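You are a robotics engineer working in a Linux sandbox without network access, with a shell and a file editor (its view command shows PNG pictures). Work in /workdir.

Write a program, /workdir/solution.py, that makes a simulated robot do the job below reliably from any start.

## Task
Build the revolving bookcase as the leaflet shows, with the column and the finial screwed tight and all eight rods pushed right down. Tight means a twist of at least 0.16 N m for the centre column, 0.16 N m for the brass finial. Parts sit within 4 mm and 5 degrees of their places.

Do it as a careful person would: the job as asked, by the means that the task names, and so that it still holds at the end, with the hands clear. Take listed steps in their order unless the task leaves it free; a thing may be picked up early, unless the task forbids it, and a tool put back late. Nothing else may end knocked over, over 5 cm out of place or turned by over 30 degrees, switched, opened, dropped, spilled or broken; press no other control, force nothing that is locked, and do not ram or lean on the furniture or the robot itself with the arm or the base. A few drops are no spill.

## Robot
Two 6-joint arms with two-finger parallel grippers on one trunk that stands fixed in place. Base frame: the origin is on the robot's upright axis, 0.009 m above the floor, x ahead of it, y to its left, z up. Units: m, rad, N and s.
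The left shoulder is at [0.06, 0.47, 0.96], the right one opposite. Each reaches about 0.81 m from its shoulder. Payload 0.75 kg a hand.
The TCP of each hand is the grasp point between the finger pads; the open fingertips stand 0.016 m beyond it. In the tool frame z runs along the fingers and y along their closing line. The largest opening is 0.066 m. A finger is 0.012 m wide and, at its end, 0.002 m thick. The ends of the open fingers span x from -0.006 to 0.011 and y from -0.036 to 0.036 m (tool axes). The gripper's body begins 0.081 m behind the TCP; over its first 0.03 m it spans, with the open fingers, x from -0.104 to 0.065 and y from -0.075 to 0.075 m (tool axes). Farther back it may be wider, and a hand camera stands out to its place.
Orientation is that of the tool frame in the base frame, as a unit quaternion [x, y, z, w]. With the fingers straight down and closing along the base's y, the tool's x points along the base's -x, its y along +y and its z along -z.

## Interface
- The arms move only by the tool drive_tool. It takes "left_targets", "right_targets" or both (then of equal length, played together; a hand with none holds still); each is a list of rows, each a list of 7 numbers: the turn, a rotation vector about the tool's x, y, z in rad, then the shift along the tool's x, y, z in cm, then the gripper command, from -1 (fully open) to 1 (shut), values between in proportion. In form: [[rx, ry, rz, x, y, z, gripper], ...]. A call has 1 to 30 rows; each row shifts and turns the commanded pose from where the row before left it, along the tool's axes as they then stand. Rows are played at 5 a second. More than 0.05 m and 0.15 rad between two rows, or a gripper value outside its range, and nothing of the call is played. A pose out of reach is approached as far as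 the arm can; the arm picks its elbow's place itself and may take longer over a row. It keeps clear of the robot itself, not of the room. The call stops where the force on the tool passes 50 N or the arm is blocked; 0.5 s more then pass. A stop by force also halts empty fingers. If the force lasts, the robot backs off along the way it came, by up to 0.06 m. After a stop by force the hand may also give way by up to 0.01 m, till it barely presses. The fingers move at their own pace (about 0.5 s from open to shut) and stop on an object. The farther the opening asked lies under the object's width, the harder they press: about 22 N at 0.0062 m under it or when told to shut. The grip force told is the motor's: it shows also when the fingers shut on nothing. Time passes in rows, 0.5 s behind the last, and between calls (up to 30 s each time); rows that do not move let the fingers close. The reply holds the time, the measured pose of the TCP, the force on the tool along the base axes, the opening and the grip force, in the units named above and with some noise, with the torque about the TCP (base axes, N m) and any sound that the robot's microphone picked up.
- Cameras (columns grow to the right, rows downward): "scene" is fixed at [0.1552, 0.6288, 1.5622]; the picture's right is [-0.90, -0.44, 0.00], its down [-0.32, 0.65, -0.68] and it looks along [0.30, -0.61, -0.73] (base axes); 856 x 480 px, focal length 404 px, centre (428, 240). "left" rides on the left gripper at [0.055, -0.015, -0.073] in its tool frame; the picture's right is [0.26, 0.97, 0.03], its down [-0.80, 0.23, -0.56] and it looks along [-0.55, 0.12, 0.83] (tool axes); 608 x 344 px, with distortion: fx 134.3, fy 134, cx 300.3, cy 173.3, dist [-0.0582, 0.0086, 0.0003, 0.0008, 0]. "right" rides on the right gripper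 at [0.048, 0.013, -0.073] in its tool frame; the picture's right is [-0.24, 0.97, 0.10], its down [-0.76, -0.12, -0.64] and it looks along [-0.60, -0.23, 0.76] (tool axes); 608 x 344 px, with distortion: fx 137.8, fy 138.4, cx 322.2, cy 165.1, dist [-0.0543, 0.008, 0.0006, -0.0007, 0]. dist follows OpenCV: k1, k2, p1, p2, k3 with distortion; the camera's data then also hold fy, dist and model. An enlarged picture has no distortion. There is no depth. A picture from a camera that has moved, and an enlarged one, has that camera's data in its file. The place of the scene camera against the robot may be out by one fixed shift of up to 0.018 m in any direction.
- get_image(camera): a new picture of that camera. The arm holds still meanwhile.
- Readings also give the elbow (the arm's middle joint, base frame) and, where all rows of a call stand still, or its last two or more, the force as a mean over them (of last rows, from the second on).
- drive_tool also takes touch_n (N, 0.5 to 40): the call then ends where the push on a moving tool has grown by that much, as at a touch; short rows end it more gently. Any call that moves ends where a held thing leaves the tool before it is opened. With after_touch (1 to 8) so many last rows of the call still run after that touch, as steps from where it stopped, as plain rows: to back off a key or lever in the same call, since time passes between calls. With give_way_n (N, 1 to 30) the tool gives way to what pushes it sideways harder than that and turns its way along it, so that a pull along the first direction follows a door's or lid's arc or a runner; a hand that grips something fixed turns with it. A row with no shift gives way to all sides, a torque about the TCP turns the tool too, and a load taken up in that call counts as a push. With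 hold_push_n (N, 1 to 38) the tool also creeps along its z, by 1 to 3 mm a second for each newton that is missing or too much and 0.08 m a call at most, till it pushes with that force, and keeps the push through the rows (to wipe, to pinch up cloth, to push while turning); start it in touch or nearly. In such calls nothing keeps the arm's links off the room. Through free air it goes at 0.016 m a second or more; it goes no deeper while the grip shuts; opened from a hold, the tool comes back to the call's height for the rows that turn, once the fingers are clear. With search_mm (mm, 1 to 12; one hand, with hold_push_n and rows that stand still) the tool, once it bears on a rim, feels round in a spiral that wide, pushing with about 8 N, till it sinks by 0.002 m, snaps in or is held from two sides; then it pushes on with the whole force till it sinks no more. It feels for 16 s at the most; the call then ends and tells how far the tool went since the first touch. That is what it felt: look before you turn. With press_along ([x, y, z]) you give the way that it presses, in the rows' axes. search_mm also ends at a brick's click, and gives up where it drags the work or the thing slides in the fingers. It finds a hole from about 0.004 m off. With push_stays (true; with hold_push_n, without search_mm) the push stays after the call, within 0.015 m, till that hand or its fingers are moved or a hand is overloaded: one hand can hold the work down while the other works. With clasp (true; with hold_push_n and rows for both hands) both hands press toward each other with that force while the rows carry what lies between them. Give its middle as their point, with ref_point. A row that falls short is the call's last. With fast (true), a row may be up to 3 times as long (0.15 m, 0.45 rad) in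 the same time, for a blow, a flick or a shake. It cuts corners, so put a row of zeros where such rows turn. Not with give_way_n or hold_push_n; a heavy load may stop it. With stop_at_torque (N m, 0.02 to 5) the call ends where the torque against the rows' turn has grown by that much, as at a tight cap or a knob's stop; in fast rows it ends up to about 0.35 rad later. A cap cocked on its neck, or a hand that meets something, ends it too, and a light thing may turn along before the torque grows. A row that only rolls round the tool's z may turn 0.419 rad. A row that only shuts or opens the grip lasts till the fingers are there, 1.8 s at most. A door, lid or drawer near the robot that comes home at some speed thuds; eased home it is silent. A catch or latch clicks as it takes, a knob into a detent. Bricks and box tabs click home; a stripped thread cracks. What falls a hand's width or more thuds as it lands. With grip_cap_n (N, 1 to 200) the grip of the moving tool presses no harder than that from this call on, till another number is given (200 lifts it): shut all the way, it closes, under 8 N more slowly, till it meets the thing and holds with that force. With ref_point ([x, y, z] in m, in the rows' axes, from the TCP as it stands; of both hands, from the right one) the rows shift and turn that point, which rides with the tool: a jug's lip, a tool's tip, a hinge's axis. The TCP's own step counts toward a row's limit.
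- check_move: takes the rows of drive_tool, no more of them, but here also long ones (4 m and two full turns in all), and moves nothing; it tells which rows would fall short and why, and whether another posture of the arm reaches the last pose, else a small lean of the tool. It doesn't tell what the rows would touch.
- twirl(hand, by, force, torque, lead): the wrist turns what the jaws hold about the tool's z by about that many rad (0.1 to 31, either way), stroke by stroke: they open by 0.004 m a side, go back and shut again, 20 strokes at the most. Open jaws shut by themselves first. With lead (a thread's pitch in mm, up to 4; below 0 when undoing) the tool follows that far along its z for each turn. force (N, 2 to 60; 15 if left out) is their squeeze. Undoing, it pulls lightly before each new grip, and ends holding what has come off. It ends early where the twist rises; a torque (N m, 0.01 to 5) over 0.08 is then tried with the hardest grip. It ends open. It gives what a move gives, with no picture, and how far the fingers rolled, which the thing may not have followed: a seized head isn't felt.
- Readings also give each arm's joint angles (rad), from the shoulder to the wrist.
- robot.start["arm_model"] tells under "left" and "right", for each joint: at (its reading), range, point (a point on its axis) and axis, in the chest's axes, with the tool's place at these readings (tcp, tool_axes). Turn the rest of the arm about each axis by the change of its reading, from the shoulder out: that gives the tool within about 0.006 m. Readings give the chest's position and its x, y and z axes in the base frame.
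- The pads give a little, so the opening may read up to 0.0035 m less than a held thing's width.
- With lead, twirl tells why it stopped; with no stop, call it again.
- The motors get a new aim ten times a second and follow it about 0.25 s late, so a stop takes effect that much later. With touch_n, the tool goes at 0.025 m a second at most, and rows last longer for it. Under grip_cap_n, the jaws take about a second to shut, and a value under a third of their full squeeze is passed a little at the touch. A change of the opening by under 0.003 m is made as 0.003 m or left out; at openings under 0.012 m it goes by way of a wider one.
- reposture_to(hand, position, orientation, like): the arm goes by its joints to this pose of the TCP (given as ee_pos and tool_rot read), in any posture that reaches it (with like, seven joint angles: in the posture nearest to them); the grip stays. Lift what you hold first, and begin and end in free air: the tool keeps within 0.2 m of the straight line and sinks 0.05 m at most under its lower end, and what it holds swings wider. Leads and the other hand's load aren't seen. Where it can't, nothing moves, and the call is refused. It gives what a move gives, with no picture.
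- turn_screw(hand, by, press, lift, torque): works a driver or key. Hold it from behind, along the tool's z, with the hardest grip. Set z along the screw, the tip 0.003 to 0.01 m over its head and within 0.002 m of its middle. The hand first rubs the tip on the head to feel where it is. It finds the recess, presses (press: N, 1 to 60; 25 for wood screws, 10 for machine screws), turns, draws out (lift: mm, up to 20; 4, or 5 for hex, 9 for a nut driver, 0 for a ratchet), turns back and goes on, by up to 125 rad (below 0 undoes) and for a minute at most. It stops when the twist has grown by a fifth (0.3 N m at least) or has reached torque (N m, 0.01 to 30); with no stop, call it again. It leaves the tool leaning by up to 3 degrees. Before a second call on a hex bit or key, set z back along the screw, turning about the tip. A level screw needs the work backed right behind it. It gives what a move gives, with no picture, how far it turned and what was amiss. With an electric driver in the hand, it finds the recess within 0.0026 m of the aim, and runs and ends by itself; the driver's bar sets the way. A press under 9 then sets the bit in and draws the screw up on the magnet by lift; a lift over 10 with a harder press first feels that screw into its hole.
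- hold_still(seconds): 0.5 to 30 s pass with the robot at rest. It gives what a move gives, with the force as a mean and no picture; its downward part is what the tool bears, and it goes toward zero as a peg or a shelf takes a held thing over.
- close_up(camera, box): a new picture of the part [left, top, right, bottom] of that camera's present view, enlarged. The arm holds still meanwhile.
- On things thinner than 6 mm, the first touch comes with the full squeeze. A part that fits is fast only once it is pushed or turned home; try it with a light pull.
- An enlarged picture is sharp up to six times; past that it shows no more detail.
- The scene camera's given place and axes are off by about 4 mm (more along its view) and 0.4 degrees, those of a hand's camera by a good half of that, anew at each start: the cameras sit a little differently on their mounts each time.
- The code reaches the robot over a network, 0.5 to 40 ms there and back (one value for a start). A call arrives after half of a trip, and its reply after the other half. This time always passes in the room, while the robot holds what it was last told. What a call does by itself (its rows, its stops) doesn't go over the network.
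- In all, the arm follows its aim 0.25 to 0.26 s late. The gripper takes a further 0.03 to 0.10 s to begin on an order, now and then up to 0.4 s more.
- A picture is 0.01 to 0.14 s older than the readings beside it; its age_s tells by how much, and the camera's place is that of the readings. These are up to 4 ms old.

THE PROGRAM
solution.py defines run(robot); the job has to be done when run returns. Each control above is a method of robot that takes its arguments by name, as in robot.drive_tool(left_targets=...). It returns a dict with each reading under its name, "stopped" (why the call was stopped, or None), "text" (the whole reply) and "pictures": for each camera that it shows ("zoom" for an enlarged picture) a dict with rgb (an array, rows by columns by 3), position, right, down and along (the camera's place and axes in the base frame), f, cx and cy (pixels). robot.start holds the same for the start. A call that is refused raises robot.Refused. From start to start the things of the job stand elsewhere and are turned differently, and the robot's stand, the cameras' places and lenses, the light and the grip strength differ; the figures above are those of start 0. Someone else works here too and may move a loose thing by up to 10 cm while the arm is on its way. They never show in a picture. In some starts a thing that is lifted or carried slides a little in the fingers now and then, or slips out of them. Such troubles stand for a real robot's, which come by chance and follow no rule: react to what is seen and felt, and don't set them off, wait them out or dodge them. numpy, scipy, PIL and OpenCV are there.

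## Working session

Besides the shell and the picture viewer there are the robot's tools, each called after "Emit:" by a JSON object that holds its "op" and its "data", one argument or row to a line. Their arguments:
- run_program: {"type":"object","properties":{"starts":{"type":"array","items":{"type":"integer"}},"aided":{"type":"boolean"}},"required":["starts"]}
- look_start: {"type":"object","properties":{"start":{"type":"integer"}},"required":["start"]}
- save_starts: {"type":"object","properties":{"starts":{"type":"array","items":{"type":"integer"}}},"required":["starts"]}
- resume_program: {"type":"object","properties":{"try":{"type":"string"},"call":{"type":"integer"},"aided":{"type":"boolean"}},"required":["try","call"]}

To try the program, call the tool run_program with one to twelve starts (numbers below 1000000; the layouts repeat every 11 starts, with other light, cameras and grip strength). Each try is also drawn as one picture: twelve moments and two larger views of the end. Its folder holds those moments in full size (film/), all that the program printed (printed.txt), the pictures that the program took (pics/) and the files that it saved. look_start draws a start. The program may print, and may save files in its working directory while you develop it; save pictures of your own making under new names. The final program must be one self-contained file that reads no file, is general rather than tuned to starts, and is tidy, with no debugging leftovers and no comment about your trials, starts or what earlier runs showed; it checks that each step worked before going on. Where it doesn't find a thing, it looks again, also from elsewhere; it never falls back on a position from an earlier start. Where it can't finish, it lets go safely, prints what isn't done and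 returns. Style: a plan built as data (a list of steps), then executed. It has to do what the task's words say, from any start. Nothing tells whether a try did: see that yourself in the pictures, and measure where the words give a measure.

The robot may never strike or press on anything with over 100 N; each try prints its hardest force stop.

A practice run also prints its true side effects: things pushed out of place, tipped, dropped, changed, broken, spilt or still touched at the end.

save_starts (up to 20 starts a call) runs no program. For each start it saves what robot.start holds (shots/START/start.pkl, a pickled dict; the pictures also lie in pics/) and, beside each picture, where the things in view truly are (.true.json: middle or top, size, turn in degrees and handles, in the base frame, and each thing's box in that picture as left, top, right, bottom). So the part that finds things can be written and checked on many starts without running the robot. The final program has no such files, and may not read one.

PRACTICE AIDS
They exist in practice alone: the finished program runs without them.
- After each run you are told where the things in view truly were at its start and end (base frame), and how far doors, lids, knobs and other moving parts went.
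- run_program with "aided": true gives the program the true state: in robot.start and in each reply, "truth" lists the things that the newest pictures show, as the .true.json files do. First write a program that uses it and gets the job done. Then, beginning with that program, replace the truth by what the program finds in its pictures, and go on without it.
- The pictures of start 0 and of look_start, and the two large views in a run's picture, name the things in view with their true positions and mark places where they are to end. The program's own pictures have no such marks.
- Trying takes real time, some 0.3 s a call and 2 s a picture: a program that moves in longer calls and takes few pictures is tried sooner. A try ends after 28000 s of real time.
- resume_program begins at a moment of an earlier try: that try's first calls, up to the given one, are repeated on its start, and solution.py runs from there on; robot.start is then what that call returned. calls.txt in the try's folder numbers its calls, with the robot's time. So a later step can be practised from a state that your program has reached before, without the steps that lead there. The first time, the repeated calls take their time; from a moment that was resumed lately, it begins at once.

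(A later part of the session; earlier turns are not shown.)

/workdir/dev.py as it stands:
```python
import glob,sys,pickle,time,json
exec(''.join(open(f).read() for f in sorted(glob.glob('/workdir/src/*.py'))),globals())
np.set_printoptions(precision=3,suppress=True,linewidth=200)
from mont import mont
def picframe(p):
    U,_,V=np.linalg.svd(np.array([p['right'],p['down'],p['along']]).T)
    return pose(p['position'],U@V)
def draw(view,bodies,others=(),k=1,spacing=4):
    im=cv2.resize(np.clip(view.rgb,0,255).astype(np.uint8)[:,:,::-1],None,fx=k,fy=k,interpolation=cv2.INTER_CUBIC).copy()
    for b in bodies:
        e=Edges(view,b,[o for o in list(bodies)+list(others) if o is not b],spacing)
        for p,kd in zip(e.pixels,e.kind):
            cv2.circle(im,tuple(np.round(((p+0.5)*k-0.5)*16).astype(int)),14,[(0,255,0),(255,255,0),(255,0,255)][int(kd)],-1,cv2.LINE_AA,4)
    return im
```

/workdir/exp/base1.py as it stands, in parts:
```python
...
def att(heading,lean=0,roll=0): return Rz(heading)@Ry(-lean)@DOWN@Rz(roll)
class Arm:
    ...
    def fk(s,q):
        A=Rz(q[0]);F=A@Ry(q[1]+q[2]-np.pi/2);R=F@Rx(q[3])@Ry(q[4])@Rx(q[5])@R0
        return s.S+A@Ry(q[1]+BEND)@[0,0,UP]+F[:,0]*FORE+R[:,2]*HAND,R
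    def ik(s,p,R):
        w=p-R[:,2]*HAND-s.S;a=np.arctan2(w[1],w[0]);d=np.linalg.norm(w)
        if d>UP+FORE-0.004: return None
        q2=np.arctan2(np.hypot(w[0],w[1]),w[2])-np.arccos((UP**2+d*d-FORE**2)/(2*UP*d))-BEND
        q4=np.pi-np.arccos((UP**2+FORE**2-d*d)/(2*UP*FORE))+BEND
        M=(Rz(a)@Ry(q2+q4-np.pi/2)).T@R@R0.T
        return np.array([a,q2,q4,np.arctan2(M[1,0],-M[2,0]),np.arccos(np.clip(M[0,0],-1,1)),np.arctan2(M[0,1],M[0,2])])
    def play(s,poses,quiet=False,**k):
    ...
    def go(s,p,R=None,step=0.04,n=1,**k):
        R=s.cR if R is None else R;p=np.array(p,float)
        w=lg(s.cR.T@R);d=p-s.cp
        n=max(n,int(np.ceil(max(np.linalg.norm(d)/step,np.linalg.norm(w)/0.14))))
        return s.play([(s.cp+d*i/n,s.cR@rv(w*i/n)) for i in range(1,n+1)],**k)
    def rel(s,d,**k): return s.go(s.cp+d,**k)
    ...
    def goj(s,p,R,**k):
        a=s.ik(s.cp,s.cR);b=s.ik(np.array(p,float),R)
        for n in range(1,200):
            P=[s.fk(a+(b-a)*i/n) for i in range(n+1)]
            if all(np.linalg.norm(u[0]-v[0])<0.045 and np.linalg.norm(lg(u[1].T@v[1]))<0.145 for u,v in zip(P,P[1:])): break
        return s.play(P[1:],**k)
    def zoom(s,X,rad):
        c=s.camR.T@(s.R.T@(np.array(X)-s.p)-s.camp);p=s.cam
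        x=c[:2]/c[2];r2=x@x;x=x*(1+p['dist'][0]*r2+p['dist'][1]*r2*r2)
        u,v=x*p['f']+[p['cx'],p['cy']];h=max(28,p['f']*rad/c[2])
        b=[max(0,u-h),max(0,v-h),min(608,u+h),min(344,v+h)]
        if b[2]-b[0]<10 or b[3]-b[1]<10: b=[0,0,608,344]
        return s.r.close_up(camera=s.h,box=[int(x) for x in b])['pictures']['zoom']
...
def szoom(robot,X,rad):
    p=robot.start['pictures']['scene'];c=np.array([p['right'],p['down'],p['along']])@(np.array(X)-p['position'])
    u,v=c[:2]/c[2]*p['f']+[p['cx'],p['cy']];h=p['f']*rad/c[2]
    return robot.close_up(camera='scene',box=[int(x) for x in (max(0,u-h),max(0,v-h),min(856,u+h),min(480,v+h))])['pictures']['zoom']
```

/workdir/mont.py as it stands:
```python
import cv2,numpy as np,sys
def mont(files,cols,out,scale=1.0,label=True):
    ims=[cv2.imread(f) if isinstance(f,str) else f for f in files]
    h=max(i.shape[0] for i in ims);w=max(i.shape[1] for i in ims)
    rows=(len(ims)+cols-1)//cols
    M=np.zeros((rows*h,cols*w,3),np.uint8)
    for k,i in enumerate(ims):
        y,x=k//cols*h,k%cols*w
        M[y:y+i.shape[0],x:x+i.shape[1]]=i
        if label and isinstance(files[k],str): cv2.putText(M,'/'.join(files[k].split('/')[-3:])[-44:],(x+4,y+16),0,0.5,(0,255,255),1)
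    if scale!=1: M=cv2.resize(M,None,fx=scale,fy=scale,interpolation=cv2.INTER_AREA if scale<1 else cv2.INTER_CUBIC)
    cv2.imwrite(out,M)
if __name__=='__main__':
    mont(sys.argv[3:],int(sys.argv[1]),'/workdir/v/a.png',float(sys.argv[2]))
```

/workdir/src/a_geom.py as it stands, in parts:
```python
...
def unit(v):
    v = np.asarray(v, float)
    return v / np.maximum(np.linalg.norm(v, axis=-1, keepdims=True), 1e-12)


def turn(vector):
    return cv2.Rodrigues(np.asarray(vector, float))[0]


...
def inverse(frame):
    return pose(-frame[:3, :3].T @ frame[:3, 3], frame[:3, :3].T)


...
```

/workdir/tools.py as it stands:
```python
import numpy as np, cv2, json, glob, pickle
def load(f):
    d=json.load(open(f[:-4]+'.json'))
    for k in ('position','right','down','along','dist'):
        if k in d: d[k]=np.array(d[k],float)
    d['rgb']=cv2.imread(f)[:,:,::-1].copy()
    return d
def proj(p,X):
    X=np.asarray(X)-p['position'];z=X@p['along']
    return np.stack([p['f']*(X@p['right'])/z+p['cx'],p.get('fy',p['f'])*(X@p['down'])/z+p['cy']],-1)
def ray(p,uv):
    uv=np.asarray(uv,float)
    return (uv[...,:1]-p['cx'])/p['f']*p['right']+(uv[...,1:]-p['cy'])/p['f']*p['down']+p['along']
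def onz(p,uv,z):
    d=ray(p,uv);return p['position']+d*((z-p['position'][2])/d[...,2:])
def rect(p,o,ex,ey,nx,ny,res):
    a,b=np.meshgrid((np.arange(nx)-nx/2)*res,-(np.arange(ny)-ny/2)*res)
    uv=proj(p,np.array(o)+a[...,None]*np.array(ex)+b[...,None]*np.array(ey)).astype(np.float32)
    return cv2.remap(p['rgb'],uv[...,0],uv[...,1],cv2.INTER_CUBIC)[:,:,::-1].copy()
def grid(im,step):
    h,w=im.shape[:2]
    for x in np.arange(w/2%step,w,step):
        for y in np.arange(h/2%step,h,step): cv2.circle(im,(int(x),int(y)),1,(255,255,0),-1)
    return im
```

View /workdir/v/a.png

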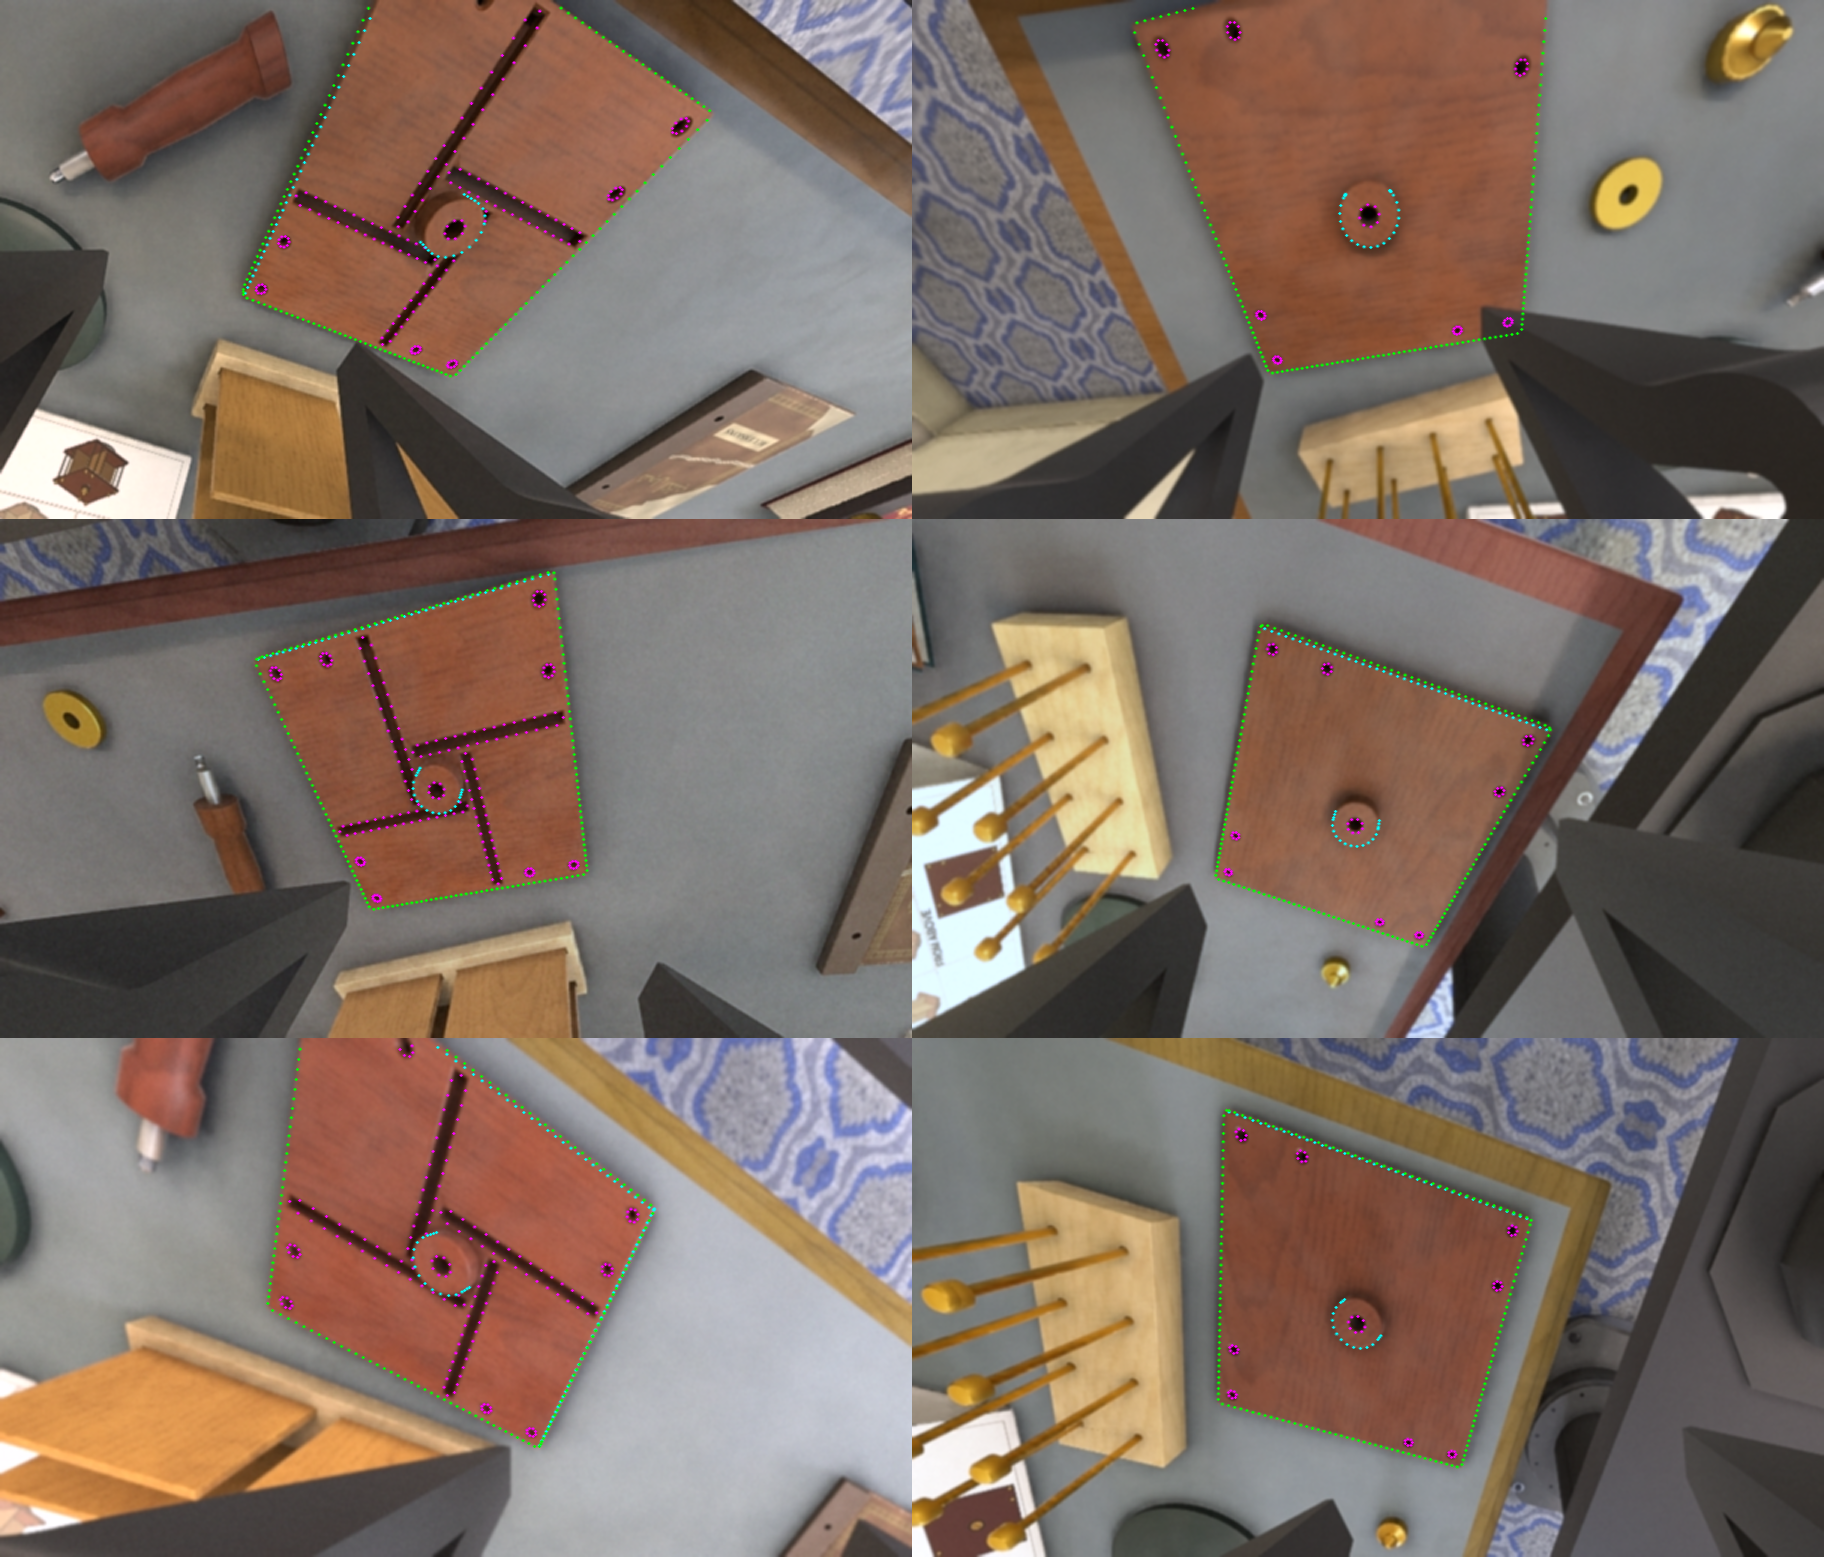

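```bash
cd /workdir; cat > t3.py <<'E'
from dev import *
UP,FORE,HAND_,BEND=0.30585,0.3,0.1998,0.196
def chain(q,S):
    A=turn(EZ*q[0]);F=A@turn(EY*(q[1]+q[2]-np.pi/2));W=F@turn(EX*q[3]);H=W@turn(EY*q[4])
    E=S+A@turn(EY*(q[1]+BEND))@[0,0,UP];Wp=E+F[:,0]*FORE;P=Wp+H[:,0]*HAND_
    return np.array([S,S,E,Wp,Wp,Wp]),np.array([EZ,A[:,1],A[:,1],F[:,0],W[:,1],H[:,0]]),P
def cols(r,groups):
    S=np.array([0.06,0.47 if r['h']=='left' else -0.47,0.96])
    pts,ax,P=chain(r['q'],S);X=r['F0'][:3,3]
    tw=lambda a,p:np.r_[np.cross(a,X-p),a]
    tr=lambda a:np.r_[a,0,0,0]
    J=[tw(a,p) for a,p in zip(ax,pts)]
    masses=[(0.8,(pts[1]+pts[2])/2,1),(0.75,(pts[2]*0.4+pts[3]*0.6),2),(0.7,pts[3]*0.6+0.4*P,5)]
    tau=[sum(m*9.81*np.cross(c-pts[j],-EZ)@ax[j] for m,c,k in masses if k>=j) for j in range(6)]
    R=r['read'][:3,:3]
    G=dict(off=J,grav=[J[j]*tau[j] for j in (1,2,3,4)],sgn=[J[j]*np.tanh(tau[j]/0.03) for j in (3,4)],
      cam=[tr(R[:,i]) for i in range(3)]+[tw(R[:,i],r['cam'][:3,3]) for i in range(3)],
      base=[tr(a) for a in np.eye(3)]+[tw(a,S) for a in np.eye(3)],
      baset=[tr(a) for a in np.eye(3)],
      gain=[J[j]*r['q'][j] for j in range(6)],
      harm=[J[j]*f(r['q'][j]) for j in range(6) for f in (np.sin,np.cos)],
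      harm2=[J[j]*f(2*r['q'][j]) for j in range(6) for f in (np.sin,np.cos)],
      wrot=[tw(a,P) for a in np.eye(3)],
      link=[tr(unit(pts[2]-pts[1])),tr(unit(pts[3]-pts[2]))],
      obj=[c*(r['name']==n) for n in ('grooved shelf','top board') for c in [tw(EZ,X)]])
    return [np.array(G[g]).T for g in groups]
def test(groups,show=False):
  out=[]
  for s in (8,0,9):
    res=pickle.load(open(f'exp/sweep{s}.pkl','rb'))
    for h in ('left','right'):
        rs=[r for r in res if r['h']==h and r['qual']>0.6]
        y=np.array([gap(r['tool']@inverse(r['read'])@r['F0'],r['F0']) for r in rs])
        A=np.array([np.hstack(cols(r,groups)) for r in rs])
        W=np.array([1/MM]*3+[1/(0.2*DEG)]*3)*np.ones_like(y);w=np.ones_like(y)
        for it in range(6):
            M=(A*(W*w)[...,None]).reshape(-1,A.shape[-1])
            x=np.linalg.solve(M.T@M+np.eye(M.shape[1])/0.05**2,M.T@(y*W*w).ravel())
            e=y-A@x;w=1/np.sqrt(1+(e*W/2)**2)
        out.append(np.r_[1.48*np.median(np.abs(e),0)/([MM]*3+[DEG]*3)])
        if show:
            print(s,h,out[-1]);i=0
            for g,c in zip(groups,cols(rs[0],groups)):
                print('   ',g,np.round(x[i:i+c.shape[1]]*1000,1),end='');i+=c.shape[1]
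            print()
  print(groups,np.mean(out,0))
if __name__=='__main__':
  for g in (['off','cam'],['wrot','cam'],['off','cam','grav'],['off','cam','grav','baset'],['off','cam','grav','base'],['off','cam','grav','base','sgn'],['off','cam','grav','base','gain'],['off','cam','grav','base','harm'],['off','cam','grav','base','wrot'],['off','cam','grav','base','link'],['off','cam','grav','base','harm','harm2','sgn','wrot']):
    test(g+['obj'])
  test(['off','cam','grav','baset','sgn','obj'],True)
E
python3 t3.py
```

```text
['off', 'cam', 'obj'] [1.108 0.85  1.161 0.271 0.24  0.066]
['wrot', 'cam', 'obj'] [2.649 4.458 1.225 0.43  0.488 0.449]
['off', 'cam', 'grav', 'obj'] [0.953 0.821 0.847 0.262 0.204 0.067]
['off', 'cam', 'grav', 'baset', 'obj'] [0.499 0.515 0.637 0.245 0.209 0.071]
['off', 'cam', 'grav', 'base', 'obj'] [0.4   0.45  0.544 0.187 0.167 0.057]
['off', 'cam', 'grav', 'base', 'sgn', 'obj'] [0.395 0.439 0.543 0.186 0.165 0.057]
['off', 'cam', 'grav', 'base', 'gain', 'obj'] [0.374 0.465 0.448 0.184 0.163 0.059]
['off', 'cam', 'grav', 'base', 'harm', 'obj'] [0.37  0.456 0.445 0.182 0.154 0.058]
['off', 'cam', 'grav', 'base', 'wrot', 'obj'] [0.406 0.446 0.548 0.186 0.16  0.059]
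['off', 'cam', 'grav', 'base', 'link', 'obj'] [0.383 0.436 0.447 0.179 0.155 0.061]
['off', 'cam', 'grav', 'base', 'harm', 'harm2', 'sgn', 'wrot', 'obj'] [0.347 0.423 0.464 0.175 0.14  0.053]
8 left [0.264 0.384 0.467 0.111 0.105 0.044]
    off [-0.4 -1.9  7.6  2.  -8.6  8.7]    cam [ 1.8 -0.9  2.9  1.5  2.   3.9]    grav [ 0.2 -0.2  0.3  1.5]    baset [ 1.1 -0.6  3. ]    sgn [0.5 0.4]    obj [ 5.3 -2.3]
8 right [0.303 0.494 0.526 0.239 0.139 0.055]
    off [-15.    3.    5.7  43.9  24.9   4.4]    cam [ 0.8 -1.3 -2.4 -2.5 -2.3  6.3]    grav [-0.5 -1.3 -0.2  1.3]    baset [ 5.6 -3.3  1.6]    sgn [0.9 0.1]    obj [ 5.1 -1. ]
0 left [0.488 0.436 0.718 0.228 0.198 0.051]
    off [-11.4  -1.3   6.4  41.8  -4.5  -5.9]    cam [ -2.5   0.    4.7   2.3  -1.8 -19.1]    grav [ 1.  -1.1 16.2 18.3]    baset [ 0.5 -2.4  5.4]    sgn [-1.   0.2]    obj [ 0.5 -0.2]
0 right [0.657 0.386 0.765 0.254 0.245 0.111]
    off [ 15.3   0.9   3.7 -48.8  -8.3  -4.6]    cam [ 3.  -4.2  1.9  1.3  0.4 -6.2]    grav [ 0.7 -0.3  2.4  5.5]    baset [0.6 1.5 1.9]    sgn [ 0.8 -0.1]    obj [-5.6 -3.1]
9 left [0.617 0.463 0.502 0.264 0.264 0.07 ]
    off [-13.3  12.3 -11.9  37.6 -28.8  15.2]    cam [ 0.2  1.6 -2.5  1.2  5.1 20.5]    grav [ 0.2 -1.   1.1  4.4]    baset [-9.  -1.7  0.1]    sgn [-0.3 -0.6]    obj [-5.   4.8]
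9 right [0.707 0.856 0.764 0.341 0.284 0.096]
    off [-2.7  8.9 -3.3  5.9 32.5 41.9]    cam [-4.1  2.1  3.  -0.   1.6 34.8]    grav [-1.3 -0.4 21.3  7.2]    baset [ 5.3 -1.4  2.8]    sgn [-0.4  0.7]    obj [-9.9  3.3]
['off', 'cam', 'grav', 'baset', 'sgn', 'obj'] [0.506 0.503 0.623 0.24  0.206 0.071]
```

```bash
cd /workdir
python3 -c "
from tools import *
p=load('runs/003_start8/pics/009_zoom.png');print('finial',onz(p,[216,200],0.755),'ring',onz(p,[582,253],0.75))
p=load('runs/003_start8/pics/007_zoom.png');print('col base',onz(p,[160,160],0.758),'tip',onz(p,[735,325],0.758))
"
cat exp/base1.py > solution.py; cat >> solution.py <<'E'
def run(robot):
    A={h:Arm(robot,h) for h in ('left','right')};L=A['left'];R=A['right']
    out=[]
    def shot(a,name,X,rad):
        z=a.zoom(X,rad);out.append(dict(h=a.h,name=name,pic=z,p=a.p,R=a.R,q=a.q));cv2.imwrite(f'z{len(out)-1:02d}_{name}.png',z['rgb'][:,:,::-1])
    def sshot(name,X,rad):
        z=szoom(robot,X,rad);out.append(dict(h='scene',name=name,pic=z));cv2.imwrite(f'z{len(out)-1:02d}_s{name}.png',z['rgb'][:,:,::-1])
    def look(a,p,X,up=0.45):
        p=np.array(p);d=np.array(X)-p;hd=np.arctan2(d[1],d[0])
        best=min(np.arange(0,1.5,0.02),key=lambda l:abs((lambda c:c[1]/max(c[2],1e-3))(a.camR.T@(att(hd,l).T@d-a.camp))+up))
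        a.goj(p,att(hd,best),quiet=True);a.go(a.cp,n=3)
    park=lambda a:a.goj(a.S+[0.12,-0.3*a.sg,0.15],att(-1.2*a.sg),quiet=True)
    park(L);park(R)
    F=[0.536,-0.03,0.785];FIN=[0.273,-0.105,0.755];RING=[0.336,-0.144,0.745];COL=[0.375,0.08,0.758];ROD=[0.537,-0.30,0.84];PAR=[0.549,0.295,0.82]
    sshot('all',[0.4,0,0.75],0.9)
    for n,X,r in (('foot',F,0.09),('fin',FIN,0.08),('col',COL,0.09),('rod',ROD,0.16),('par',PAR,0.17),('shelf',[0.346,0.267,0.76],0.13),('top',[0.328,-0.32,0.75],0.15)): sshot(n,X,r)
    look(R,[0.3,-0.3,1.0],ROD);shot(R,'rod',ROD,0.17)
    look(R,[0.36,-0.33,0.9],ROD);shot(R,'rod',ROD,0.15);shot(R,'head',[0.509,-0.282,0.925],0.03);shot(R,'stand',[0.509,-0.282,0.77],0.05)
    look(R,[0.33,-0.22,0.86],F);shot(R,'foot',F,0.07)
    look(R,[0.42,-0.13,0.85],F);shot(R,'foot',F,0.07);shot(R,'foot',[0.536,-0.03,0.815],0.025)
    look(R,[0.36,-0.12,0.86],COL);shot(R,'col',COL,0.07);shot(R,'shelf',[0.346,0.267,0.76],0.09)
    look(R,[0.3,-0.26,0.86],FIN);shot(R,'fin',FIN,0.03);shot(R,'ring',RING,0.03)
    look(R,[0.3,-0.14,0.84],FIN);shot(R,'fin',FIN,0.03);shot(R,'ring',RING,0.03)
    R.rel([0,0,0.2])
    look(R,[0.5,-0.32,1.05],ROD);shot(R,'rod',ROD,0.17)
    park(R)
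    look(L,[0.28,0.3,1.0],PAR);shot(L,'par',PAR,0.17)
    look(L,[0.33,0.3,0.88],PAR);shot(L,'par',PAR,0.15)
    look(L,[0.28,0.04,0.9],COL);shot(L,'col',COL,0.09)
    look(L,[0.30,0.27,0.87],COL);shot(L,'col',COL,0.05);shot(L,'foot',F,0.06);shot(L,'fin',FIN,0.03)
    look(L,[0.27,0.1,0.87],FIN);shot(L,'fin',FIN,0.03);shot(L,'top',[0.328,-0.32,0.75],0.08)
    look(L,[0.37,0.09,0.9],COL);shot(L,'col',COL,0.09)
    L.rel([0,0,0.15])
    look(L,[0.54,0.45,1.04],PAR);shot(L,'par',PAR,0.17)
    log=[]
    for a in (L,R):
      for p in ([0.35,-0.03*a.sg,0.98],[0.35,-0.3*a.sg,0.9]):
        a.goj(p,att(np.arctan2(*(p-a.S)[1::-1])))
        q0=a.ik(a.cp,a.cR)
        for t in list(range(0,7))+list(range(5,-7,-1))+list(range(-5,3)):
            q=q0+t*0.006*np.array([1,1,1,1,1,1])
            r=a.play([a.fk(q)]*2,quiet=True)
            log.append(dict(h=a.h,cmd=q,q=a.ik(a.p,a.R),f=a.f,tq=a.tq))
      a.rel([0,0,0.15]);park(a)
    pickle.dump((out,log),open('out.pkl','wb'))
E
```

```text
finial [ 0.26240049 -0.09758254  0.755     ] ring [ 0.33076563 -0.14061292  0.75      ]
col base [0.30039899 0.12248964 0.758     ] tip [0.4187438  0.00366804 0.758     ]
```

Emit:
{"op": "run_program", "data": {
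  "starts": [8]
}}

```text
start 8: the program ran to its end; ended at 185 s after 183 calls; force stops 1, the hardest at 54 N; side effects: none; picture: runs/007_start8/film.png
truly, at the start (base frame, m): bookcase foot middle [0.536, -0.03, 0.784], turned -30.0 degrees; bearing ring middle [0.336, -0.144, 0.745], turned -148.0 degrees; grooved shelf middle [0.346, 0.267, 0.76], turned -90.0 degrees; partition middle [0.523, 0.365, 0.826], turned -88.0 degrees; partition middle [0.571, 0.366, 0.826], turned -88.0 degrees; partition middle [0.527, 0.225, 0.826], turned -88.0 degrees; partition middle [0.575, 0.226, 0.826], turned -88.0 degrees; top board middle [0.328, -0.32, 0.754], turned -86.0 degrees; gallery rod middle [0.498, -0.233, 0.84], turned -77.0 degrees; gallery rod middle [0.543, -0.223, 0.84], turned -77.0 degrees; gallery rod middle [0.509, -0.282, 0.84], turned -77.0 degrees; gallery rod middle [0.554, -0.272, 0.84], turned -77.0 degrees; gallery rod middle [0.52, -0.331, 0.84], turned -77.0 degrees; gallery rod middle [0.565, -0.321, 0.84], turned -77.0 degrees; gallery rod middle [0.531, -0.379, 0.84], turned -77.0 degrees; gallery rod middle [0.576, -0.369, 0.84], turned -77.0 degrees
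truly, at the end (base frame, m): bookcase foot middle [0.536, -0.03, 0.784], turned -30.0 degrees; bearing ring middle [0.335, -0.134, 0.745], turned -152.0 degrees; grooved shelf middle [0.346, 0.267, 0.76], turned -90.0 degrees; partition middle [0.523, 0.365, 0.826], turned -88.0 degrees; partition middle [0.571, 0.366, 0.826], turned -88.0 degrees; partition middle [0.527, 0.225, 0.826], turned -88.0 degrees; partition middle [0.575, 0.226, 0.826], turned -88.0 degrees; top board middle [0.262, -0.267, 0.754], turned -89.0 degrees; gallery rod middle [0.5, -0.233, 0.84], turned -77.0 degrees; gallery rod middle [0.543, -0.223, 0.84], turned -77.0 degrees; gallery rod middle [0.509, -0.282, 0.84], turned -77.0 degrees; gallery rod middle [0.554, -0.272, 0.84], turned -77.0 degrees; gallery rod middle [0.52, -0.331, 0.84], turned -77.0 degrees; gallery rod middle [0.565, -0.321, 0.84], turned -77.0 degrees; gallery rod middle [0.531, -0.379, 0.84], turned -77.0 degrees; gallery rod middle [0.576, -0.369, 0.84], turned -77.0 degrees
1] [-1.7 -0.4 -0. ] f [ 0.5 -1.7  1.2] tq [ 0.   -0.01  0.04] w 0.0661 0.0  ['stops so far: 1, the hardest at 54 N']
left t 48.1 p [0.2861 0.0414 0.9077] err [6.1 1.4 7.7] [-0.8 -0.2  0.2] f [-0.7  5.1 -0.1] tq [-0.1  -0.02 -0.03] w 0.0661 0.0  ['stops so far: 1, the hardest at 54 N']
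left t 55.1 p [0.3014 0.2666 0.8694] err [ 1.4 -3.4 -0.6] [-1.2  1.3 -0. ] f [ 2.6 -0.6 -2.2] tq [-0.1  -0.01 -0.08] w 0.0661 0.0  ['stops so far: 1, the hardest at 54 N']
left t 57.9 p [0.2708 0.102  0.8759] err [0.8 2.  5.9] [-0.8  0.  -0. ] f [-2.3  2.1  0.9] tq [-0.03  0.01 -0.03] w 0.0661 0.1  ['stops so far: 1, the hardest at 54 N']
left t 62.5 p [0.3744 0.0894 0.9047] err [ 4.4 -0.6  4.7] [-1.1 -0.  -0.1] f [-2.8  4.1 -0.3] tq [-0.08 -0.06  0.01] w 0.0661 0.1  ['stops so far: 1, the hardest at 54 N']
left t 63.9 p [0.3747 0.0898 1.0479] err [ 4.7 -0.2 -2.1] [-0.5  0.5 -0.2] f [-3.   2.5 -1.9] tq [-0.03 -0.04 -0.04] w 0.0661 0.0  ['stops so far: 1, the hardest at 54 N']
left t 67.5 p [0.5452 0.4516 1.0196] err [  5.2   1.6 -20.4] [-1.6  2.4  0.2] f [5.5 0.8 1.8] tq [ 0.01  0.09 -0.04] w 0.0661 0.0  ['stops so far: 1, the hardest at 54 N']
left t 70.5 p [0.3569 0.0312 0.9847] err [6.9 1.2 4.7] [-0.9  0.1 -0.1] f [-2.8  5.3 -1.5] tq [-0.07 -0.07 -0.01] w 0.0661 0.1  ['stops so far: 1, the hardest at 54 N']
left t 97.2 p [0.3516 0.2957 0.8951] err [ 1.6 -4.3 -4.9] [-0.3  1.4 -0.4] f [ 3.  -1.7 -1. ] tq [0.08 0.07 0.  ] w 0.0661 0.0  ['stops so far: 1, the hardest at 54 N']
left t 123.5 p [0.3484 0.3103 1.0347] err [ 1.8  1.3 -8.4] [-0.3  1.6  0.2] f [ 0.2 -0.3 -1.6] tq [-0.01 -0.06 -0.01] w 0.0661 0.2  ['stops so far: 1, the hardest at 54 N']
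right t 130.5 p [-0.0241 -0.2033  1.1864] err [-374.1 -173.3  206.4] [15.5 53.5 86.7] f [1.3 3.  1.5] tq [ 0.06 -0.04 -0.04] w 0.0661 0.0  ['right hand out of reach, approached as far as the arm can: row 17 (row 17: joint 5 at its end (1 is at the shoulder); short by 0.02 m and 0.035 rad)', 'stops so far: 1, the hardest at 54 N']
right t 157.2 p [ 0.1107 -0.256   0.9599] err [-239.3   44.    59.9] [17.8 52.5 87.1] f [-0.6  0.8  0.4] tq [-0.02  0.06 -0.06] w 0.0661 0.0  ['stops so far: 1, the hardest at 54 N']
right t 183.3 p [ 0.2018 -0.2207  1.0441] err [-138.7   77.9    1. ] [17.9 53.2 87. ] f [-2.9 -3.5 -1.4] tq [ 0.09 -0.06 -0.01] w 0.0661 0.1  ['right hand out of reach, approached as far as the arm can: row 4 (row 4: joint 5 at its end (1 is at the shoulder); short by 0.01 m and 0.0 rad)', 'stops so far: 1, the hardest at 54 N']
```

```bash
cd /workdir; python3 mont.py 4 0.8 $(ls runs/007*/z*.png | tail -n +9)
```

```text
(no output)
```

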